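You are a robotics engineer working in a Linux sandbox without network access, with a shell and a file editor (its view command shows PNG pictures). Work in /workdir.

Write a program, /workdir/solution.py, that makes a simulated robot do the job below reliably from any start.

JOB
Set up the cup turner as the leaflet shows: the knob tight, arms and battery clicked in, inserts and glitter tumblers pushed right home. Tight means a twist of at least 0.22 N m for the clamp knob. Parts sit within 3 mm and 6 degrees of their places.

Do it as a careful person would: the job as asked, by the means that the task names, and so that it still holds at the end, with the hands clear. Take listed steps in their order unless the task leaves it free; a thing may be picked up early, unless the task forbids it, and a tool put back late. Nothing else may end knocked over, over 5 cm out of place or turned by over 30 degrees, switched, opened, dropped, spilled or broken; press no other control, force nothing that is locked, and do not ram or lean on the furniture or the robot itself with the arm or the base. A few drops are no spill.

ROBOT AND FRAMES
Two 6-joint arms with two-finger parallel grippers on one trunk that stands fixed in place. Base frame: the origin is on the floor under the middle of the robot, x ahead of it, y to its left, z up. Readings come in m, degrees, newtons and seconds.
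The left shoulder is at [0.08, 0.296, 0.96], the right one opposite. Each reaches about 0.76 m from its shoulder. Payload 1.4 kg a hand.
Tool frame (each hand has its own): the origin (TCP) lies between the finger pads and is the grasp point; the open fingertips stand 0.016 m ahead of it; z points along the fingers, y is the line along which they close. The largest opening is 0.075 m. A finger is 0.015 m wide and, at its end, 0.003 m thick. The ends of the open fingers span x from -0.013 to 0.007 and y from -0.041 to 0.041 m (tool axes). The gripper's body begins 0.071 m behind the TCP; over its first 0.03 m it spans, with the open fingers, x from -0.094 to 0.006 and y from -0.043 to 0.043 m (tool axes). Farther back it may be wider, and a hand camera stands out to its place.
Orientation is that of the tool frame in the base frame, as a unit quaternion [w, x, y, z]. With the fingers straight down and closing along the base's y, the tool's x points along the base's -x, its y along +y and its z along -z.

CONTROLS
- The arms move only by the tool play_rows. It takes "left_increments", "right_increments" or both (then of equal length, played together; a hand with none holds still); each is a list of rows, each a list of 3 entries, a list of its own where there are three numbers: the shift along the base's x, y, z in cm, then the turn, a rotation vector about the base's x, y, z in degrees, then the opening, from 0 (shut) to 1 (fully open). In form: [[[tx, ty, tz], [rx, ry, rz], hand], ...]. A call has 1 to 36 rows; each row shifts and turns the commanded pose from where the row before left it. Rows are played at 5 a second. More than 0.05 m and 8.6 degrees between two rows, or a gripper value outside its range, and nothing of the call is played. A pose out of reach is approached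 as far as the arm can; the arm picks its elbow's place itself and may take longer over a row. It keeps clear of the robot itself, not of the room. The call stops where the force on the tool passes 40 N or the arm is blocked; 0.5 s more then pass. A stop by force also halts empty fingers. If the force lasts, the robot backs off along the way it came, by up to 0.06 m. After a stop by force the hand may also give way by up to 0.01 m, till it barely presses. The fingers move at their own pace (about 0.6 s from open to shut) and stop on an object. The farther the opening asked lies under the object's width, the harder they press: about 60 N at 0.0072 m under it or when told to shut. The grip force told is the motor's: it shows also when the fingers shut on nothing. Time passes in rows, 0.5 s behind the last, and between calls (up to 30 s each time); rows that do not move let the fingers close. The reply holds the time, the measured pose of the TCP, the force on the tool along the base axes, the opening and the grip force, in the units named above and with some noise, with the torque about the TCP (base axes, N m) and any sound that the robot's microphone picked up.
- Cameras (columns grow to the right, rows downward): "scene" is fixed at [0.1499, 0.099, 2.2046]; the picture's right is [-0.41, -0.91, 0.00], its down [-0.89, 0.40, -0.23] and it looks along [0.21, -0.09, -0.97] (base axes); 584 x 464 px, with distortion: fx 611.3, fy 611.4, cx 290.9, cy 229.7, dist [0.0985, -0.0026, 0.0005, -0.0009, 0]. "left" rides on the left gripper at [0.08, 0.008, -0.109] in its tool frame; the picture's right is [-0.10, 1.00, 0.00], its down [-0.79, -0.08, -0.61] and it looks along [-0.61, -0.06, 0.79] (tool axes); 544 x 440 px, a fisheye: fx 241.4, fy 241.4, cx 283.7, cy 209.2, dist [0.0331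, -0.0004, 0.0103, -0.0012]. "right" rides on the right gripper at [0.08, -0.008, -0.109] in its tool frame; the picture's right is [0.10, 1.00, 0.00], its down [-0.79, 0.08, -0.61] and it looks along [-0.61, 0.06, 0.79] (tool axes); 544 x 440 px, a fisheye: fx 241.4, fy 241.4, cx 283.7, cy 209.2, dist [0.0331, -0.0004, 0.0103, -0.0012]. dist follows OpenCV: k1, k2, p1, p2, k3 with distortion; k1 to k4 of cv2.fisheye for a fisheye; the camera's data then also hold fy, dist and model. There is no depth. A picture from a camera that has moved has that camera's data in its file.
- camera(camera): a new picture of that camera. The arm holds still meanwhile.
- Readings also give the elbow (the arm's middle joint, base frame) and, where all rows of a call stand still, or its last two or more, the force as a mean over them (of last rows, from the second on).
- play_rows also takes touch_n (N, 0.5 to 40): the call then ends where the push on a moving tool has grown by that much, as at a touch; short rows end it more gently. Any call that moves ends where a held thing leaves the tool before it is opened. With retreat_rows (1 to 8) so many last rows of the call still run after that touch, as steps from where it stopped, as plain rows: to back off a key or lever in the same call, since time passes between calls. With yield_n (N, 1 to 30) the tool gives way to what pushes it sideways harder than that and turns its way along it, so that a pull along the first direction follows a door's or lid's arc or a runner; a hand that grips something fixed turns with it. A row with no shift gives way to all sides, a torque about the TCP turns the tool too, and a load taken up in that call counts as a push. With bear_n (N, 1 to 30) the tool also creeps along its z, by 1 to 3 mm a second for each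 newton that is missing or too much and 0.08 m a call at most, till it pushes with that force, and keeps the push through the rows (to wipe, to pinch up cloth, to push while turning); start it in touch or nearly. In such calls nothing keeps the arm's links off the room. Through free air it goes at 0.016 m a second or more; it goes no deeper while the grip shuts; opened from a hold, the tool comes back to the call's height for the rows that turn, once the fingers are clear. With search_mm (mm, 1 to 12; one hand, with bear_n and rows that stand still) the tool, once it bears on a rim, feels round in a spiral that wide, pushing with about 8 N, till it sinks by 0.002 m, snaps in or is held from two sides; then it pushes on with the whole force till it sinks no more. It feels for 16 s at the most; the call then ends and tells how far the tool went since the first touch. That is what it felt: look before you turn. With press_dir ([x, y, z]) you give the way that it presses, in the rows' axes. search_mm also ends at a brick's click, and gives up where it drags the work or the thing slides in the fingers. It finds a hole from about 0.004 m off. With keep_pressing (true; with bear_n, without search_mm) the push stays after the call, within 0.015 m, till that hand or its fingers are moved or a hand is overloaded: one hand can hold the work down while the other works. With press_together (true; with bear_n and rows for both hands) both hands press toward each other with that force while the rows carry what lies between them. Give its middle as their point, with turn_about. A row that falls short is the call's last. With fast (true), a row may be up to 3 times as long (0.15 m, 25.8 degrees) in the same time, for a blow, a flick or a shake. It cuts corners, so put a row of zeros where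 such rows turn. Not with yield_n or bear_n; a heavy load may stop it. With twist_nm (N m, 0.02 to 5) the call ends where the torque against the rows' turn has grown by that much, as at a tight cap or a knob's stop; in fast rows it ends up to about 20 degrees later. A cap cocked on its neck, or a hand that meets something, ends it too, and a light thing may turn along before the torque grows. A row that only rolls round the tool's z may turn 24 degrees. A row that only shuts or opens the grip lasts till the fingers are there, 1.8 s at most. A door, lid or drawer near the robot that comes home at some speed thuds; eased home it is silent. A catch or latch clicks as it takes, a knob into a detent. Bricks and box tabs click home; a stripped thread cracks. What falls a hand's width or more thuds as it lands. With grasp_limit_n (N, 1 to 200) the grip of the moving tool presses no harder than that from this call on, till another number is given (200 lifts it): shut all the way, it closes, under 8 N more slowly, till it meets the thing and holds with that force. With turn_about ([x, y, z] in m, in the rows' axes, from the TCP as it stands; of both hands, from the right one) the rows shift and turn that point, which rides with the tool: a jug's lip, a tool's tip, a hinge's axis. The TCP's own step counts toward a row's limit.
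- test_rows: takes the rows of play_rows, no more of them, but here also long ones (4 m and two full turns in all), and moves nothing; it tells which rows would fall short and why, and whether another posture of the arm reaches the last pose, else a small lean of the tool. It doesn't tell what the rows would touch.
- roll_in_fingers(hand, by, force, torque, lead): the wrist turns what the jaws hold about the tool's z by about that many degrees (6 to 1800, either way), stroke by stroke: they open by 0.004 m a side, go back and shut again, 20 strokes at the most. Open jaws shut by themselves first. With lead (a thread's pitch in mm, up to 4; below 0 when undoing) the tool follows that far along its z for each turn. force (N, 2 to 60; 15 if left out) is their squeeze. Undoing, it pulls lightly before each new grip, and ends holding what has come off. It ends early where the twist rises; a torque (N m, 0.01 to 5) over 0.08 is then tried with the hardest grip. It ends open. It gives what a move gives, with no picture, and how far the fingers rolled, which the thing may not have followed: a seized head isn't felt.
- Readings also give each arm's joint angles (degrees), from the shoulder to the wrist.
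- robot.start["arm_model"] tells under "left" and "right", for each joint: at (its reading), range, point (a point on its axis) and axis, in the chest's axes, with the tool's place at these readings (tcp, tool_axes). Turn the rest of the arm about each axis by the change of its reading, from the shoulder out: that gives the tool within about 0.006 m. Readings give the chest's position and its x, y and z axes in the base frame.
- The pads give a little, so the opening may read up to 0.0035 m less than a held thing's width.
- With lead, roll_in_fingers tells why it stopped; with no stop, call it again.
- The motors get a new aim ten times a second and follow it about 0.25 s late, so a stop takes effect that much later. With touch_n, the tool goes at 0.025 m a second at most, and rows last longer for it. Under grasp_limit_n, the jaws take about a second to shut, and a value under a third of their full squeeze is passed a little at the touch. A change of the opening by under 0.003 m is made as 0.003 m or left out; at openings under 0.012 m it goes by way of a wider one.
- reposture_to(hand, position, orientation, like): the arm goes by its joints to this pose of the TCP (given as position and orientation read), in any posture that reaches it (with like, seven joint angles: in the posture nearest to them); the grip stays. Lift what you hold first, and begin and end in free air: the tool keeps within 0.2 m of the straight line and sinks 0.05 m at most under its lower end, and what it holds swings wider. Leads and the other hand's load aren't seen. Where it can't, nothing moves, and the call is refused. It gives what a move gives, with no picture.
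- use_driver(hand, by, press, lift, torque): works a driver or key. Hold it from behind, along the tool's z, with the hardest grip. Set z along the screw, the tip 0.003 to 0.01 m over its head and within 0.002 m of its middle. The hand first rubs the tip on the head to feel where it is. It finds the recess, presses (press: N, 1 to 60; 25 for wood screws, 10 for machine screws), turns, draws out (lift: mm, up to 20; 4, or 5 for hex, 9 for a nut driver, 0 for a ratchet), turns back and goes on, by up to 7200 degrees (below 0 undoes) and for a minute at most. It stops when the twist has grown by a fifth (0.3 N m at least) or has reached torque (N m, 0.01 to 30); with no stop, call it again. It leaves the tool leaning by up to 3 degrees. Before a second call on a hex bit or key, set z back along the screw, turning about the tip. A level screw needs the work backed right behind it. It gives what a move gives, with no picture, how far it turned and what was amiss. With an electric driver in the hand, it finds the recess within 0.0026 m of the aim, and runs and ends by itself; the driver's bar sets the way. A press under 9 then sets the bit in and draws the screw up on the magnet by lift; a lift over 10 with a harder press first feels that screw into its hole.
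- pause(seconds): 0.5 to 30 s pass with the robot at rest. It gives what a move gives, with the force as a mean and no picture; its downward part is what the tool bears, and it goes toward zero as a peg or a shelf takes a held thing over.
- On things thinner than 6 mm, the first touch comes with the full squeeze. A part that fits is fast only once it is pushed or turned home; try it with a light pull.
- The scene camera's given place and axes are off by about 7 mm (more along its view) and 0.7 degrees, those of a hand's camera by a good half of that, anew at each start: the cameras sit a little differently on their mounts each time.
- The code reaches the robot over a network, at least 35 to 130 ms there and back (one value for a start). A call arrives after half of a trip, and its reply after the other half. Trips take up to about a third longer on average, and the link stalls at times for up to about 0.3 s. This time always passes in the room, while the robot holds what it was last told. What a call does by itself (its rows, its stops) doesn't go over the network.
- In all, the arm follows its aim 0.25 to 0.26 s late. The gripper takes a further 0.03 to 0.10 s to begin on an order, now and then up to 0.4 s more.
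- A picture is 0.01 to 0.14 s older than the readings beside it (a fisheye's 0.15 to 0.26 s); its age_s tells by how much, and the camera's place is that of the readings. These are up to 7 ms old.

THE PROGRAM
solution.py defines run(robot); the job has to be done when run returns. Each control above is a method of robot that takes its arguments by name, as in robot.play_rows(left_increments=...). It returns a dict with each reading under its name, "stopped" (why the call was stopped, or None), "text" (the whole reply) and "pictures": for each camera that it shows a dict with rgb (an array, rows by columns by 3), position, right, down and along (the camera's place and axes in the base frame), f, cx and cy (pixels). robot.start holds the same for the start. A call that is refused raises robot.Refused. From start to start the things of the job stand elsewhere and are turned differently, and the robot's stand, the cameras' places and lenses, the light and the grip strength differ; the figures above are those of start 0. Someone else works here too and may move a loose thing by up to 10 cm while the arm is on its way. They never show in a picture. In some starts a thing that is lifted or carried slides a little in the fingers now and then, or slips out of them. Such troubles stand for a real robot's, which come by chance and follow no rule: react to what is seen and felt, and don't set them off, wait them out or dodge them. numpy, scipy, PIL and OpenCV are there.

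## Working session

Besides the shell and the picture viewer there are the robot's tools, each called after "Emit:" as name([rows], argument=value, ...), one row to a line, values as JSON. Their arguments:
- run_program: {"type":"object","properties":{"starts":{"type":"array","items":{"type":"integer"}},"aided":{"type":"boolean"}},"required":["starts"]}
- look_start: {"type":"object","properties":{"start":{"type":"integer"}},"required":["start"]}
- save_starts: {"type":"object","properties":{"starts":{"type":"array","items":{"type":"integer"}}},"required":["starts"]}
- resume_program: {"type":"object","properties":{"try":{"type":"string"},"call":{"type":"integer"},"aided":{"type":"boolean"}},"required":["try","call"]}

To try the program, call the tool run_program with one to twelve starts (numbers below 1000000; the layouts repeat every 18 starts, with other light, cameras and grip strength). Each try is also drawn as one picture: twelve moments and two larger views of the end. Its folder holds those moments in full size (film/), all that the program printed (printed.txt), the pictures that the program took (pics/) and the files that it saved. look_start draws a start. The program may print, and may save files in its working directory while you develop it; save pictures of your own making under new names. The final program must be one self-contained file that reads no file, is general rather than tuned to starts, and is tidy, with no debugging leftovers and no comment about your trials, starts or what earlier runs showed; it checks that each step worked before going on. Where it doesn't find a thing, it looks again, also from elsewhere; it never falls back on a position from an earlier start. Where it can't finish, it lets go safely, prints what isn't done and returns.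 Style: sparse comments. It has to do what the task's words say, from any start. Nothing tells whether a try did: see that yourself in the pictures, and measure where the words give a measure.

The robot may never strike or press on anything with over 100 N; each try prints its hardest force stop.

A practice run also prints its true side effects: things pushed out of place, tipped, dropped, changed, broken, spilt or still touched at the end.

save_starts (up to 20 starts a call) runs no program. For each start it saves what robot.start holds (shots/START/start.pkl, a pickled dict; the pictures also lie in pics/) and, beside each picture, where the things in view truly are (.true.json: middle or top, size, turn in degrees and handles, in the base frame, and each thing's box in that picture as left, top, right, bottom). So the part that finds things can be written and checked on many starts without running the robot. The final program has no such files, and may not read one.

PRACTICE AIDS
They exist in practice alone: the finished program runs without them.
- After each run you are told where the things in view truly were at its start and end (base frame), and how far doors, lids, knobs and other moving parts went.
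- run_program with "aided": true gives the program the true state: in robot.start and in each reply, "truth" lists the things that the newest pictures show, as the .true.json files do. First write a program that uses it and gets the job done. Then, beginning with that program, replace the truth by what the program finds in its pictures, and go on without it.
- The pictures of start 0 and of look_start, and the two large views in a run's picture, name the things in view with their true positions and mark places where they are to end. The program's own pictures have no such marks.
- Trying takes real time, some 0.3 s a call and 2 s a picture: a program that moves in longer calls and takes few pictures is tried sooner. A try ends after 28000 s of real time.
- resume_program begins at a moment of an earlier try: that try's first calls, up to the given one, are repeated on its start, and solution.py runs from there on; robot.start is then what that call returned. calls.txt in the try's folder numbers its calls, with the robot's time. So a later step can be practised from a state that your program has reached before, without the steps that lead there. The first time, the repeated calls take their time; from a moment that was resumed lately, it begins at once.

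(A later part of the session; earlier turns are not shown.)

```bash
cd /workdir && cat dev/p2_view.py
```

```text
# ---------------------------------------------------------------- pictures

def camera_pose(picture):
    axes = np.array([picture["right"], picture["down"], picture["along"]], float).T
    return pose(picture["position"], Rotation.from_matrix(axes).as_matrix())


class View(Part):
    """A picture of a hand's fisheye camera; T is the camera's pose in the room."""

    def __init__(self, picture, T):
        super().__init__("view", None, T)
        self.smooth = cv2.GaussianBlur(np.asarray(picture["rgb"], np.float32) / 255, (0, 0), 0.7)
        self.focal = np.array([picture["f"], picture.get("fy", picture["f"])], float)
        self.middle = np.array([picture["cx"], picture["cy"]], float)
        self.dist = np.asarray(picture["dist"], float)[:4]
        self.own = []

    def bend(self, angle):
        return angle * (1 + angle ** 2 * np.polyval(self.dist[::-1], angle ** 2))

    def pixels(self, local):
        r = np.maximum(np.hypot(local[..., 0], local[..., 1]), 1e-9)
        return local[..., :2] * (self.bend(np.arctan2(r, local[..., 2])) / r)[..., None] * self.focal + self.middle

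    def project(self, points):
        return self.pixels(apply(inv(self.T), points))

    def rays(self, uv):
        xy = (uv - self.middle) / self.focal
        angles = np.linspace(0, 1.6, 400)
        angle = np.interp(norm(xy, axis=-1), self.bend(angles), angles)[..., None]
        return np.concatenate([unit(xy) * np.sin(angle), np.cos(angle)], -1) @ self.T[:3, :3].T

    def inside(self, uv, margin=3):
        h, w = self.smooth.shape[:2]
        return ((uv[..., 0] > margin) & (uv[..., 0] < w - 1 - margin) & (uv[..., 1] > margin)
                & (uv[..., 1] < h - 1 - margin) & (norm((uv - self.middle) / self.focal, axis=-1) < 1.14))

    def sample(self, uv):
        uv = uv.astype(np.float32)
        return cv2.remap(self.smooth, uv[..., 0], uv[..., 1], cv2.INTER_LINEAR, borderMode=cv2.BORDER_REPLICATE)


def shade(material, normal):
    return (BOARD_COLOUR + FLARE) * np.exp(tint_of(material, normal[:, 2])[0] @ np.linalg.inv(TO_TINT))


class Edges:
    """The visible edge points of some parts in a view, with how well the picture fits across each."""

    def __init__(self, view, parts, scene, reach, spacing=2.5):
        self.view, self.parts, self.reach = view, parts, reach
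        eye = view.T[:3, 3]
        found = [part.shape.edges(apply(inv(part.T), eye)) for part in parts]
        who = np.concatenate([np.full(len(p), k) for k, (p, _) in enumerate(found)])
        index = np.concatenate([np.arange(len(p)) for p, _ in found])
        local = np.vstack([p for p, _ in found])
        points = np.vstack([apply(part.T, p) for part, (p, _) in zip(parts, found)])
        tangents = np.vstack([t @ part.T[:3, :3].T for part, (_, t) in zip(parts, found)])
        uv = view.project(points)
        along = view.project(points + tangents * MM) - uv
        distance = norm(points - eye, axis=1)
        keep = np.nonzero(view.inside(uv) & (norm(along, axis=1) * distance > 0.25 * MM * view.focal[0]))[0]
        scene = list(scene) + view.own
        depth = cast(scene, eye, unit(points[keep] - eye))[0]
        keep = keep[depth > distance[keep] - 0.8 * MM]
        cell = np.c_[np.floor(uv[keep] / spacing), np.round(heading(along[keep].T) / 45) % 4]
        keep = keep[np.unique(cell, axis=0, return_index=True)[1]]
        normal = unit(along[keep])[:, ::-1] * (1, -1)
        sides = [cast(scene, eye, view.rays(uv[keep] + s * 1.3 * normal)) for s in (-1, 1)]
        (d0, w0, m0, n0), (d1, w1, m1, n1) = sides
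        with np.errstate(invalid="ignore"):
            jump = np.abs(d0 - d1) > 8 * MM
        crease = (m0 == m1) & (((n0 * n1).sum(1) < 0.7) | jump)
        ours = np.array([any(p is q for q in parts) for p in scene] + [False])
        hidden = ((d0 < distance[keep] - 4 * MM) & ~ours[w0]) | ((d1 < distance[keep] - 4 * MM) & ~ours[w1])
        good = ((m0 != m1) | crease) & ~hidden
        keep = keep[good]
        self.who, self.index, self.local = who[keep], index[keep], local[keep]
        self.uv, self.normal = uv[keep], normal[good]
        self.sides = np.c_[m0, m1][good]
        self.expected = (shade(m1, n1) - shade(m0, n0))[good]
        self.count = len(keep)
        if self.count:
            self.score()

    def score(self):
        steps = np.arange(-self.reach - 1, self.reach + 1.01, 0.5)
        uv = self.uv[:, None] + steps[:, None] * self.normal[:, None]
        along = 1.0 * self.normal[:, None, ::-1] * (1, -1)
        colour = (self.view.sample(uv) + self.view.sample(uv + along) + self.view.sample(uv - along)) / 3
        change = colour[:, 4:] - colour[:, :-4]
        same = self.sides[:, 0] == self.sides[:, 1]
        vague = same | np.isin(self.sides, [MATERIAL["none"], MATERIAL["metal"]]).any(1)
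        size = norm(self.expected, axis=1)
        matched = (change * unit(self.expected)[:, None]).sum(2)
        strength = norm(change, axis=2)
        signed = np.maximum(matched, 0) ** 2 / (strength + 1e-6)
        self.response = np.where((vague | (size < 0.12))[:, None], strength, signed)
        self.response *= self.view.inside(uv[:, 2:-2], 1)
        needed = np.clip(0.22 * size, 0.04, 0.2)[:, None]
        self.weight = np.where(same, 0.35, np.where(vague, 0.5, 1.0))
        self.fit = self.response ** 2 / (self.response ** 2 + needed ** 2)
        self.steps = steps[2:-2]
        r = self.response
        self.peak = np.zeros_like(r, bool)
        self.peak[:, 1:-1] = (r[:, 1:-1] >= r[:, :-2]) & (r[:, 1:-1] > r[:, 2:]) & (self.fit[:, 1:-1] > 0.12)
        self.peak &= r > 0.5 * maximum_filter1d(r, 9, axis=1)
        self.place = np.tile(self.steps, (self.count, 1))
        bend = np.minimum(r[:, :-2] - 2 * r[:, 1:-1] + r[:, 2:], -1e-9)
        self.place[:, 1:-1] += np.clip(0.25 * (r[:, :-2] - r[:, 2:]) / bend, -0.25, 0.25)

    def slopes(self, things=()):
        """Where the points now lie across their edges, and how that changes with the poses of these things."""
        back = inv(self.view.T)
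        T = np.array([back @ part.T for part in self.parts])[self.who]
        local = np.einsum("nij,nj->ni", T[:, :3, :3], self.local) + T[:, :3, 3]
        uv = self.view.pixels(local)
        slope = np.stack([((self.view.pixels(local + 1e-5 * e) - uv) * self.normal).sum(1) for e in np.eye(3)], 1) / 1e-5
        in_part = np.einsum("nji,nj->ni", T[:, :3, :3], slope)
        by_part = np.c_[in_part, np.cross(self.local, in_part)]
        J = np.zeros((self.count, len(things), 6))
        for column, thing in enumerate(things):
            if thing is self.view:
                J[:, column] = -np.c_[slope, np.cross(local, slope)]
            for k, part in enumerate(self.parts):
                if thing is part or thing is part.parent:
                    carry = np.eye(6) if thing is part else adjoint(inv(part.local))
                    J[self.who == k, column] += by_part[self.who == k] @ carry
        return ((uv - self.uv) * self.normal).sum(1), J.reshape(self.count, 6 * len(things))

    def match(self, at, width):
        """Offset to the likeliest picture edge, and its weight."""
        off = self.place - at[:, None]
        likely = np.where(self.peak, self.fit * np.exp(-0.5 * (off / width) ** 2), 0)
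        best = likely.argmax(1)[:, None]
        return np.take_along_axis(off, best, 1)[:, 0], np.take_along_axis(likely, best, 1)[:, 0] * self.weight

    def quality(self, which=slice(None)):
        """The share of the edge points that the picture bears out."""
        if not self.count:
            return 0.0
        weight = self.match(self.slopes()[0], 1.0)[1]
        return weight[which].sum() / max(self.weight[which].sum(), 1e-9)

    def search(self, at, slope, sigma, seed=0):
        """The step within about the spread sigma that lays most edge points on picture edges."""
        rng = np.random.default_rng(seed)
        pick = rng.permutation(self.count)[:450]
        slope, at = slope[pick] @ sigma, at[pick]
        ridge = (self.fit * self.peak * self.weight[:, None])[pick]
        rows = np.arange(len(pick))[:, None]
        gain = np.linalg.svd(slope / np.sqrt(len(pick)), full_matrices=False)
        axes, pixels = gain[2], gain[1]
        tries = rng.normal(size=(1500, 6)) * 1.2
        tries[0] = 0
        width = max(0.22 * pixels[0], 1.0)
        for _ in range(6):
            table = maximum_filter1d(ridge, 2 * int(width) + 1, axis=1)
            table = gaussian_filter1d(table, width, axis=1, mode="constant")
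            table[:, [0, -1]] = 0
            cell = np.clip(np.rint((at[:, None] + slope @ tries.T + self.reach) * 2), 0, table.shape[1] - 1)
            value = table[rows, cell.astype(int)].sum(0) / self.weight[pick].sum() - 0.004 * (tries ** 2).sum(1)
            best = tries[np.argsort(-value)[:25]]
            noise = rng.normal(size=(500, 6)) * np.minimum(width / np.maximum(pixels, 1e-6), 0.6) @ axes
            tries = np.vstack([best, best[rng.integers(0, 25, 500) * rng.integers(0, 2, 500)] + noise])
            width = max(width * 0.65, 1.0)
        return sigma @ best[0]


PIXEL_NOISE = 1.2


def adjust(edge_sets, free, widths=(2.5, 1.8, 1.3, 1.0, 1.0)):
    """Fit views and parts to the edges. free: {view or part: (prior local pose, spread in its own axes)}."""
    things = list(free)
    column = {thing: slice(6 * k, 6 * k + 6) for k, thing in enumerate(things)}
    prior = block_diag(*(np.linalg.inv(free[t][1] @ free[t][1].T + 1e-12 * np.eye(6)) for t in things))
    for width in widths:
        H = prior.copy()
        g = -prior @ np.concatenate([log6(inv(free[t][0]) @ t.local) for t in things])
        for edges in (e for e in edge_sets if e.count):
            at, J = edges.slopes(things)
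            off, weight = edges.match(at, width)
            weight = weight / PIXEL_NOISE ** 2
            H += J.T @ (J * weight[:, None])
            g += J.T @ (weight * off)
        step = np.linalg.solve(H, g)
        for thing in things:
            thing.local = thing.local @ exp6(step[column[thing]])
    cover = np.linalg.inv(H)
    return {thing: cover[column[thing], column[thing]] for thing in things}


def locate(view, thing, parts, scene, sigma, tries=2):
    """Search for the pose of the view, or of the thing that these parts make up; gives the quality of the fit."""
    free = {thing: (thing.local, sigma)}
    for k in range(tries):
        edges = Edges(view, parts, scene, 4)
        if edges.count < 8:
            return 0.0
        slope = edges.slopes([thing])[1]
        scale = sigma * (1.0 if k == 0 else 0.3)
        edges.reach = int(np.clip(2.5 * np.percentile(norm(slope @ scale, axis=1), 80), 4, 45))
        edges.score()
        thing.local = thing.local @ exp6(edges.search(np.zeros(edges.count), slope, scale))
        adjust([edges], free, (2.0, 1.5))
    edges = Edges(view, parts, scene, 4)
    adjust([edges], free, (1.5, 1.2, 1.0))
    return edges.quality()
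```

```bash
cd /workdir && cat dev/p3_hand.py dev/p4a_world.py
```

```text
# ---------------------------------------------------------------- the arms

FULL_WIDTH = 0.075
STIFFNESS = np.array([300.0, 390.0, 350.0, 15.0, 13.0, 9.5])
HAND_BALLS = np.array([(-44.5, 0, -185), (-44.5, 0, -130), (-44.5, 35, -80), (-44.5, -35, -80), (-20, 0, -35)]) * MM
BALL_RADII = np.array([45] * 5 + [86] + [57] * 4 + [55, 73, 34, 21, 21, 24]) * MM
BODY_BALLS = np.array([(79, 0, -119, 25), (-31, 0, -235, 61), (-61, 0, -68, 61), (-18, 0, -9, 44),
                       (-12, 32, -47, 31), (-12, -32, -47, 31)]) * MM
PLATFORM = (0, 0, 0.8265), (0.16, 0.432, 0.024), 0.0
DOWN = pose(R=np.diag([-1.0, 1.0, -1.0]))


class Trouble(Exception):
    pass


def spin(axis, angles):
    K = np.cross(np.eye(3), axis)
    a = np.asarray(angles)[..., None, None]
    return np.eye(3) + np.sin(a) * K + (1 - np.cos(a)) * K @ K


def angle_about(axis, a, b):
    return np.arctan2(np.cross(a, b) @ axis, (a * b).sum(-1) - (a @ axis) * (b @ axis))


class Linkage:
    """Forward and inverse kinematics of one arm, from the robot's own description."""

    def __init__(self, start, side):
        model, used = start["arm_model"][side], [0, 1, 3, 4, 5, 6]
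        chest = pose(start["chest position"], np.array(start["chest axes"], float).T)
        self.at, self.range = (np.array(model[k], float)[used] * DEG for k in ("at", "range"))
        self.points = apply(chest, np.array(model["point"], float)[used])
        self.axes = unit(np.array(model["axis"], float)[used] @ chest[:3, :3].T)
        self.tool = chest @ pose(model["tcp"], Rotation.from_matrix(np.array(model["tool_axes"]).T).as_matrix())
        self.wrist = self.points[5] + self.axes[5] * ((self.points[4] - self.points[5]) @ self.axes[5])

    def forward(self, q):
        """The tool's pose, and a point on and the direction of each joint's axis, for one posture or many."""
        T, points, axes = np.broadcast_to(np.eye(4), q.shape[:-1] + (4, 4)), [], []
        for k, (point, axis) in enumerate(zip(self.points, self.axes)):
            points.append(T[..., :3, :3] @ point + T[..., :3, 3])
            axes.append(T[..., :3, :3] @ axis)
            R = spin(axis, q[..., k] - self.at[k])
            T = T @ pose(point - R @ point, R)
        return T @ self.tool, np.stack(points, -2), np.stack(axes, -2)

    def inverse(self, T):
        """Joint angles for one pose or many, and their least distance (degrees) from a limit."""
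        P, A = self.points, self.axes
        D = T @ inv(self.tool)
        wrist = D[..., :3, :3] @ self.wrist + D[..., :3, 3] - P[0]
        swing = angle_about(A[0], self.wrist - P[0], wrist)
        back = spin(A[0], -swing)
        R, wrist = back @ D[..., :3, :3], (back @ wrist[..., None])[..., 0] + P[0]
        last = R @ A[5]
        a, b = A[1] @ A[5], A[1] @ np.cross(A[4], A[5])
        side = np.arctan2(b, a) - np.sign(b) * np.arccos(np.clip(last @ A[1] / np.hypot(a, b), -1, 1))
        pitch = angle_about(A[1], spin(A[4], side) @ A[5], last)
        rest = np.swapaxes(spin(A[1], pitch) @ spin(A[4], side), -1, -2) @ R
        roll = angle_about(A[5], A[4], rest @ A[4])
        reach = wrist - spin(A[1], pitch) @ (self.wrist - P[3]) - P[1]
        upper, lower, reach = (v - A[1] * (v @ A[1])[..., None] for v in (P[2] - P[1], P[3] - P[2], reach))
        bent = angle_about(A[1], upper, lower)
        cosine = ((reach ** 2).sum(-1) - upper @ upper - lower @ lower) / (2 * norm(upper) * norm(lower))
        elbow = np.sign(bent) * np.arccos(np.clip(cosine, -1, 1)) - bent
        shoulder = angle_about(A[1], upper + spin(A[1], elbow) @ lower, reach)
        q = wrap(self.at + np.stack([swing, shoulder, elbow, pitch - shoulder - elbow, side, roll], -1), 2 * np.pi)
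        room = np.minimum(q - self.range[:, 0], self.range[:, 1] - q).min(-1) / DEG
        return q, np.where(np.abs(cosine) < 1, room, -90.0)


class Calibration:
    """A Kalman filter for where the tool truly is, against where the motors say it is."""

    SPREAD = np.r_[[0.6 * DEG, 0.6 * DEG, 0.6 * DEG, 2 * DEG, 1.5 * DEG, 0.5 * DEG], [0.02 * DEG] * 2, [0.05 * DEG] * 4,
                   [3 * MM] * 3, 0.4 * DEG, 0.4 * DEG, 2.5 * DEG, 15 * MM, 15 * MM, 3 * MM, 0.2 * DEG, 0.2 * DEG, 1.5 * DEG]
    ROOM, PIVOT = slice(18, 24), np.array([0.45, 0, 0.8])
    LOCAL = np.r_[[0.7 * MM] * 3, [0.18 * DEG] * 3]

    def __init__(self, linkage):
        self.linkage = linkage
        self.state = np.zeros(30)
        self.state[8:10] = 0.1 * DEG
        self.cover = np.diag(np.r_[self.SPREAD, self.LOCAL] ** 2)
        self.anchor = linkage.tool

    def memory(self, read):
        distance, angle = gap(read, self.anchor)
        return np.exp(-distance / 0.15 - angle / 60)

    def basis(self, read, memory):
        _, P, A = self.linkage.forward(self.linkage.inverse(read)[0])
        p, R = read[:3, 3], read[:3, :3]
        J = np.vstack([np.cross(A, p - P).T, A.T])
        masses = ((1, 12, (P[1] + P[2]) / 2), (2, 10, (P[2] + P[3]) / 2), (3, 6, (P[3] + P[4]) / 2), (5, 8, P[5] + 0.04 * R[:, 2]))
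        load = [sum(w * np.cross(EZ, c - P[j]) @ A[j] for last, w, c in masses if j <= last) for j in range(6)]
        room = np.block([[np.eye(3), np.cross(np.eye(3), p - self.PIVOT).T], [np.zeros((3, 3)), np.eye(3)]])
        return np.hstack([J, J * load, block_diag(R, R), room, memory * np.eye(6)])

    def error(self, read):
        return self.basis(read, self.memory(read)) @ self.state

    def true(self, read):
        e = self.error(read)
        return pose(read[:3, 3] + e[:3], rot(e[3:]) @ read[:3, :3])

    def reading(self, true):
        read = true
        for _ in range(3):
            e = self.error(read)
            read = pose(true[:3, 3] - e[:3], rot(-e[3:]) @ true[:3, :3])
        return read

    def doubt(self, read):
        """The spread of the true pose, in the tool's axes."""
        memory = self.memory(read)
        B = block_diag(read[:3, :3].T, read[:3, :3].T) @ self.basis(read, memory)
        return np.linalg.cholesky(B @ self.cover @ B.T + np.diag(self.LOCAL ** 2) * (1.3 - memory ** 2))

    def learn(self, read, true, cover):
        fade = np.r_[np.ones(24), np.full(6, min(self.memory(read), 0.85))]
        self.state, self.anchor = self.state * fade, read
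        self.cover = self.cover * np.outer(fade, fade) + np.diag(np.r_[np.zeros(24), self.LOCAL ** 2] * (1 - fade ** 2))
        B, R = self.basis(read, 1.0), block_diag(true[:3, :3], true[:3, :3])
        gain = self.cover @ B.T @ np.linalg.inv(B @ self.cover @ B.T + R @ cover @ R.T)
        self.state = self.state + gain @ (np.r_[true[:3, 3] - read[:3, 3], rotvec(true @ inv(read))] - B @ self.state)
        self.cover = self.cover - gain @ B @ self.cover


class Link:
    """The line to the robot; keeps the newest readings."""

    def __init__(self, robot):
        self.robot, self.last = robot, robot.start

    def call(self, name, **arguments):
        try:
            reply = getattr(self.robot, name)(**arguments)
        except self.robot.Refused as refusal:
            raise Trouble("the robot refused a move (%s)" % refusal)
        if "left_position" in reply:
            self.last = reply
        return reply


class Hand:
    """One arm. Poses given to it are true poses in the room; aim is its command in the motors' terms."""

    def __init__(self, link, side):
        self.link, self.side, self.sign = link, side, 1 if side == "left" else -1
        self.linkage = Linkage(link.last, side)
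        self.calibration = Calibration(self.linkage)
        self.told_mount = inv(self.linkage.tool) @ camera_pose(link.last["pictures"][side])
        self.mount = self.told_mount
        self.update()
        self.aim = self.read
        self.opening = min(self.width / FULL_WIDTH, 1.0)
        self.held, self.held_width = None, None
        self.shunned = []

    def update(self):
        readings = self.link.last
        w, x, y, z = readings[self.side + "_orientation"]
        self.read = pose(readings[self.side + "_position"], Rotation.from_quat([x, y, z, w]).as_matrix())
        self.T = self.calibration.true(self.read)
        self.width = readings[self.side + "_width"]
        self.twist = readings[self.side + "_torque"][2]

    def rows(self, aims):
        return [[((b - a)[:3, 3] * 100).tolist(), (rotvec(b @ inv(a)) / DEG).tolist(), float(self.opening)]
                for a, b in zip(aims, aims[1:])]

    def may(self, path):
        """Whether the robot would let the arm through these poses."""
        picks = np.unique(np.linspace(len(path) - 1, 0, 34).astype(int))
        rows = self.rows([self.aim] + [self.calibration.reading(path[k]) for k in picks])
        return "fall short" not in self.link.call("test_rows", **{self.side + "_increments": rows})["text"]

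    def play(self, aims, rest=0, beside=None, **options):
        """Run through these commanded poses, one row each; beside is another hand with its last command."""
        aims = list(aims) + [aims[-1] if len(aims) else self.aim] * rest
        plans = {self: aims}
        if beside:
            plans[beside[0]] = [blend(beside[0].aim, beside[1], (k + 1) / len(aims)) for k in range(len(aims))]
        for first in range(0, len(aims), 36):
            batches = {hand: [hand.aim] + plan[first:first + 36] for hand, plan in plans.items()}
            rows = {hand.side + "_increments": hand.rows(batch) for hand, batch in batches.items()}
            reply = self.link.call("play_rows", **rows, **options)
            if any("out of reach" in key for key in reply):
                reply["stopped"] = reply["stopped"] or "out of reach"
            for hand, batch in batches.items():
                hand.update()
                hand.aim = hand.read if reply["stopped"] else batch[-1]
            if self.held and ("left the tool" in (reply["stopped"] or "") or self.width < self.held_width - 6 * MM):
                part = self.drop()
                part.lost, part.T = True, moved(part.T, min(0, TABLE_LEVEL + 0.08 - part.T[2, 3]) * EZ)
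                raise Trouble("the %s fell from the %s hand" % (part.kind, self.side))
            if reply["stopped"] and not options:
                raise Trouble("the %s hand was held up (%s)" % (self.side, reply["stopped"]))
            if reply["stopped"]:
                break
        return reply

    def hold(self, part):
        part.attach(self)
        self.held, self.held_width = part, self.width

    def drop(self):
        part, self.held = self.held, None
        part.attach(None)
        return part

    def rows_along(self, path, speed):
        """Poses along a path of commanded poses, at speed (m per row), gentle at both ends."""
        path = [self.aim] + list(path)
        lengths = [max(d / speed, a / min(7.5, speed * 400)) for d, a in map(gap, path, path[1:])]
        marks = np.r_[0, np.cumsum(lengths) + 1e-9 * np.arange(1, len(path))]
        pace = np.ones(int(np.ceil(marks[-1] + 1.2)) if marks[-1] > 1 else 1)
        pace[[0, -1]] = 0.4
        aims = []
        for s in np.cumsum(pace) / pace.sum() * marks[-1]:
            k = min(np.searchsorted(marks, s), len(path) - 1)
            aims.append(blend(path[k - 1], path[k], (s - marks[k - 1]) / (marks[k] - marks[k - 1])))
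        return aims

    def go(self, *path, speed=0.03, rest=0, **options):
        return self.play(self.rows_along([self.calibration.reading(T) for T in path], speed), rest, **options)

    def follow(self, path, speed):
        """Go along a path, keeping the lead that the command has over the tool."""
        lead = inv(self.read) @ self.aim
        return self.play(self.rows_along([self.calibration.reading(T) @ lead for T in path], speed))

    def step(self, by, speed=0.012):
        return self.play(self.rows_along([moved(self.aim, by)], speed))

    def creep(self, T, way, marks):
        """Come up to T along way by these marks (mm short of it), steering by the readings against the friction."""
        for left in marks:
            error = T[:3, 3] - way * left * MM - self.T[:3, 3]
            along = way * (error @ way)
            aim = pose(self.aim[:3, 3] + 0.9 * along + 0.7 * (error - along),
                       rot(0.6 * rotvec(T @ inv(self.T))) @ self.aim[:3, :3])
            self.play(self.rows_along([aim], 0.012))

    def strained(self, aim, force, point):
        """The command under which the soft joints, at rest under aim, press with this force at that point."""
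        q = self.linkage.inverse(aim)[0]
        _, points, axes = self.linkage.forward(q)
        return self.linkage.forward(q + (axes * np.cross(point - points, force)).sum(1) / STIFFNESS)[0]

    def relax(self):
        self.play(self.rows_along([self.read], 0.006))

    def preshape(self, width):
        self.opening = float(np.clip(width / FULL_WIDTH, 0, 1))

    def jaws(self, width):
        self.preshape(width)
        self.play([self.aim])

    def picture(self):
        picture = self.link.call("camera", camera=self.side)["pictures"][self.side]
        view = View(picture, camera_pose(picture))
        view.hand, view.read, view.width = self, view.T @ inv(self.told_mount), self.width
        return view

    def place(self, view):
        view.T = self.calibration.true(view.read) @ self.mount
        view.own = gripper_parts(inv(self.mount), view.width, view) + [new_part("neck", inv(self.mount), view)]

    def find_mount(self, views):
        """Measure where the camera sits on the hand from the outlines of the fingers."""
        backdrop, sigma = new_part("backdrop", np.eye(4)), spread((3, 3, 6), 0.25)
        fingers = [gripper_parts(np.eye(4), view.width) for view in views]
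        camera = copy.copy(views[0])
        camera.T, camera.own = self.told_mount, []
        locate(camera, camera, fingers[0][:2], fingers[0] + [backdrop], sigma)
        edge_sets = []
        for view, parts in zip(views, fingers):
            camera.smooth = view.smooth
            edge_sets.append(Edges(camera, parts[:2], parts + [backdrop], 4))
            edge_sets[-1].weight[edge_sets[-1].sides[:, 0] == edge_sets[-1].sides[:, 1]] = 0
        adjust(edge_sets, {camera: (self.told_mount, sigma)})
        self.mount = camera.T

    def reaches(self, T):
        """Degrees to spare in the tightest joint, or mm to the robot's own body if less; for one pose or many."""
        q, room = self.linkage.inverse(T)
        centres = BODY_BALLS[:, :3] @ np.swapaxes(T[..., :3, :3], -1, -2) + T[..., None, :3, 3]
        gaps = []
        for middle, half, radius in (PLATFORM, (self.linkage.points[0], (0, 0, 0.04), 0.055)):
            out = np.abs(centres - middle) - half
            gaps.append(norm(np.maximum(out, 0), axis=-1) - radius - BODY_BALLS[:, 3] - 5 * MM)
        return np.minimum(np.minimum(room, q[..., 2] / DEG - 20), np.min(gaps, (0, -1)) / MM)

    def balls(self, T):
        """Centres of the balls that cover the arm, for one pose or many."""
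        P = self.linkage.forward(self.linkage.inverse(T)[0])[1]
        links = [P[..., j, :] + (P[..., j + 1, :] - P[..., j, :]) * k / 5 for j, n in ((1, 5), (2, 6)) for k in range(n)]
        return np.stack(links + [T[..., :3, :3] @ p + T[..., :3, 3] for p in HAND_BALLS], -2)

    def bulk(self):
        return gripper_parts(self.T, self.width) + [new_part("wrist", self.T)] + [self.held] * bool(self.held)

    def skin(self):
        own = np.vstack([finger_skin(max(self.width, self.opening * FULL_WIDTH)), BODY_SKIN])
        return np.vstack([own, apply(self.held.local, SKINS[self.held.kind])]) if self.held else own


def apart(a, b):
    """The gap between two arms, given their balls."""
    return (norm(a[..., None, :] - b[..., None, :, :], axis=-1) - BALL_RADII - BALL_RADII[:, None]).min((-1, -2))

# ---------------------------------------------------------------- the work place

ASIDES = [np.zeros(3)] + [apply(turn(EZ, a), (far, 0, 0.01)) for far in (0.02, 0.05) for a in (180, 135, 225, 90, 270, 45, 315, 0)]


def clearance(points, parts, most=0.03):
    """The least distance from the parts of each set of points (n, m, 3), up to most."""
    least = np.full(len(points), most)
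    flat = points.reshape(-1, 3)
    low, high = flat.min(0) - most, flat.max(0) + most
    for part in parts:
        T = part.T
        corners = apply(T, part.shape.corners)
        a, b = corners.min(0), corners.max(0)
        if (a < high).all() and (b > low).all():
            near = np.nonzero(((flat > a - most) & (flat < b + most)).all(1))[0]
            if len(near):
                np.minimum.at(least, near // points.shape[1], part.shape.distance(apply(inv(T), flat[near])))
    return least


def swept(poses, points):
    poses = np.asarray(poses)
    return points @ np.swapaxes(poses[:, :3, :3], 1, 2) + poses[:, None, :3, 3]


def line(A, B, step=0.015):
    distance, angle = gap(A, B)
    n = int(max(distance / step, angle / 6)) + 1
    return [blend(A, B, (k + 1) / n) for k in range(n)]


def resting(T, mm, degrees, tilt=0.15):
    """The spread of a thing that lies on something."""
    return spread((mm, mm, 0.15 + 0.6 * tilt), (tilt, tilt, degrees), level(T))


class World:
    """What the program believes about the table, kept up to date by the hands' pictures."""

    def __init__(self, robot):
        self.link = Link(robot)
        self.hands = [Hand(self.link, side) for side in ("left", "right")]
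        self.board, self.base = None, None
        self.fixtures, self.parts = [], []

    def set_board(self, T):
        self.board = new_part("board", T)
        self.fixtures = [self.board] + [new_part(kind, np.eye(4), self.board) for kind in ("table", "leaflet", "wall")]

    def other(self, hand):
        return self.hands[1 - self.hands.index(hand)]

    def lying(self, but=()):
        return [part for part in self.parts if not isinstance(part.parent, Hand) and part not in but]

    def known(self, but=()):
        return [part for part in self.lying(but) if not (part.lost or part.parent and part.parent.lost)]

    def obstacles(self, hand, but=()):
        return self.fixtures + self.lying(but) + self.other(hand).bulk()

    def group(self, part):
        return [part] + [child for child in self.parts if child.parent is part and not child.lost]

    def look(self, hand, *sought):
        return self.register(hand.picture(), *sought)

    def register(self, view, *sought):
        """Fit the hand, the parts and what it holds to a picture; sought parts may be further off."""
        hand = view.hand
        hand.place(view)
        if hand.held:
            view.own.append(new_part(hand.held.kind, inv(hand.mount) @ hand.held.local, view))
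        scene = self.scenery(hand)
        doubt = adjoint(inv(hand.mount)) @ hand.calibration.doubt(view.read)
        free = {view: (view.local, doubt), **{part: (part.local, part.slack) for part in self.known()}}
        unsure = [member for part in sought if norm(part.slack[:3]) > 4 * MM for member in self.group(part)]
        for scale in (1, 2.5):
            view.local = free[view][0]
            if locate(view, view, [self.board] + self.known(unsure), scene, doubt * scale) > 0.4:
                free[view] = free[view][0], doubt * scale
                break
        for part in sought:
            locate(view, part, self.group(part), scene, part.slack)
        edges = Edges(view, [self.board] + self.known(), scene, 4)
        counts = dict(zip(edges.parts, np.bincount(edges.who, minlength=len(edges.parts))))
        free = {thing: prior for thing, prior in free.items()
                if thing is view or thing in sought or sum(counts.get(p, 0) for p in self.group(thing)) >= 10}
        cover = adjust([edges], free, (2.0, 1.4, 1.0, 1.0))
        view.quality = edges.quality()
        view.seen = {part: (counts[part], edges.quality(edges.who == k)) for k, part in enumerate(edges.parts)}
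        for thing, (prior, _) in free.items():
            if view.quality < 0.28 or thing is not view and view.seen[thing][1] < 0.25:
                thing.local = prior
            elif thing is view:
                carry = adjoint(hand.mount)
                hand.calibration.learn(view.read, view.T @ inv(hand.mount), carry @ cover[view] @ carry.T)
            else:
                floor = resting(thing.T, 0.4, 0.3, 0.03) if thing.parent is None else spread(0.15, 0.2)
                thing.slack = np.linalg.cholesky(cover[thing] + floor @ floor.T)
        hand.update()
        if hand.held:
            rider = view.own[-1]
            fits, before = [], rider.local
            for scale in (1, 4):
                rider.local = before
                fits.append((locate(view, rider, [rider], scene, hand.held.slack * scale) - 0.03 * scale, rider.local))
                if fits[0][0] > 0.5:
                    break
            view.held_quality, rider.local = max(fits, key=lambda fit: fit[0])
            hand.held.local = hand.mount @ rider.local
        return view

    def scenery(self, hand):
        return self.fixtures[:2] + self.known() + self.other(hand).bulk()

    def raised(self, hand, T, height):
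        """T brought up to that height, and drawn towards the shoulder if need be."""
        T = moved(T, max(0, height - T[2, 3]) * EZ)
        inward = unit((hand.linkage.points[0] - T[:3, 3]) * (1, 1, 0))
        options = np.array([moved(T, inward * 0.015 * k) for k in range(12)])
        return options[np.argmax(hand.reaches(options) > 2)]

    def route(self, hand, goal, margin=0.02):
        """A free way to the goal: up, across, down."""
        start, points, obstacles = hand.T, hand.skin(), self.obstacles(hand)
        ends = clearance(swept([start, goal], points), obstacles) - 1.5 * MM

        def free(path):
            path = np.array(path)
            away = [norm(path[:, :3, 3] - T[:3, 3], axis=1) for T in (start, goal)]
            needed = np.minimum(margin, np.minimum(ends[0] + 0.08 * away[0], ends[1] + 0.08 * away[1]))
            q, room = hand.linkage.inverse(path)
            if room.min() <= 0 or np.abs(np.diff(q, axis=0, prepend=q[:1])).max() > 20 * DEG:
                return False
            return (clearance(swept(path, points), obstacles) > needed).all()

        def way_up(T, height):
            if T[2, 3] >= height:
                return [T]
            for aside in ASIDES:
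                bend = moved(T, aside)
                path = [T] + line(T, bend)[:len(aside.nonzero()[0]) * 9] + line(bend, self.raised(hand, bend, height))
                if free(path):
                    return path
            return None

        def swing(qa, qb):
            n = int(np.abs(qb - qa).max() / (3 * DEG)) + 2
            return list(hand.linkage.forward(qa + np.outer(np.arange(1, n + 1) / n, qb - qa))[0])

        def candidates():
            pairs, rng = [], np.random.default_rng(0)
            near = norm((goal - start)[:2, 3]) < 0.06
            for height in np.r_[[0, 0.82] * int(near), np.arange(0.85, 1.07, 0.03)]:
                up = way_up(start, height)
                down = up and way_up(goal, height)
                if down:
                    pairs.append((up, down, hand.linkage.inverse(np.array([up[-1], down[-1]]))[0]))
                    yield up, swing(*pairs[-1][2]), down
                    yield up, line(up[-1], down[-1]), down
            for k in range(60 * bool(pairs)):
                up, down, (qa, qb) = pairs[rng.integers(len(pairs))]
                via = qa + rng.uniform(size=6) * (qb - qa) + rng.normal(size=6) * (5 + k / 3) * DEG
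                yield up, swing(qa, via) + swing(via, qb), down

        for up, across, down in candidates():
            path = up[1:] + across[:-1] + down[::-1]
            if free(across) and hand.may(path):
                return path
        return None

    def travel(self, hand, goal, speed=0.04):
        path = self.route(hand, goal)
        if path is None:
            raise Trouble("no free way for the %s hand" % hand.side)
        hand.go(*path, speed=speed)
        if gap(hand.T, goal)[0] > 0.025:
            raise Trouble("the %s hand was held up on its way" % hand.side)

    def park(self, hand):
        y = np.clip(self.board.T[1, 3] + hand.sign * 0.46, -0.42, 0.48)
        goal = pose((0.26, y, 1.0)) @ turn(EY, -10) @ DOWN
        if gap(hand.T, goal)[0] > 0.03:
            self.travel(hand, goal)
```

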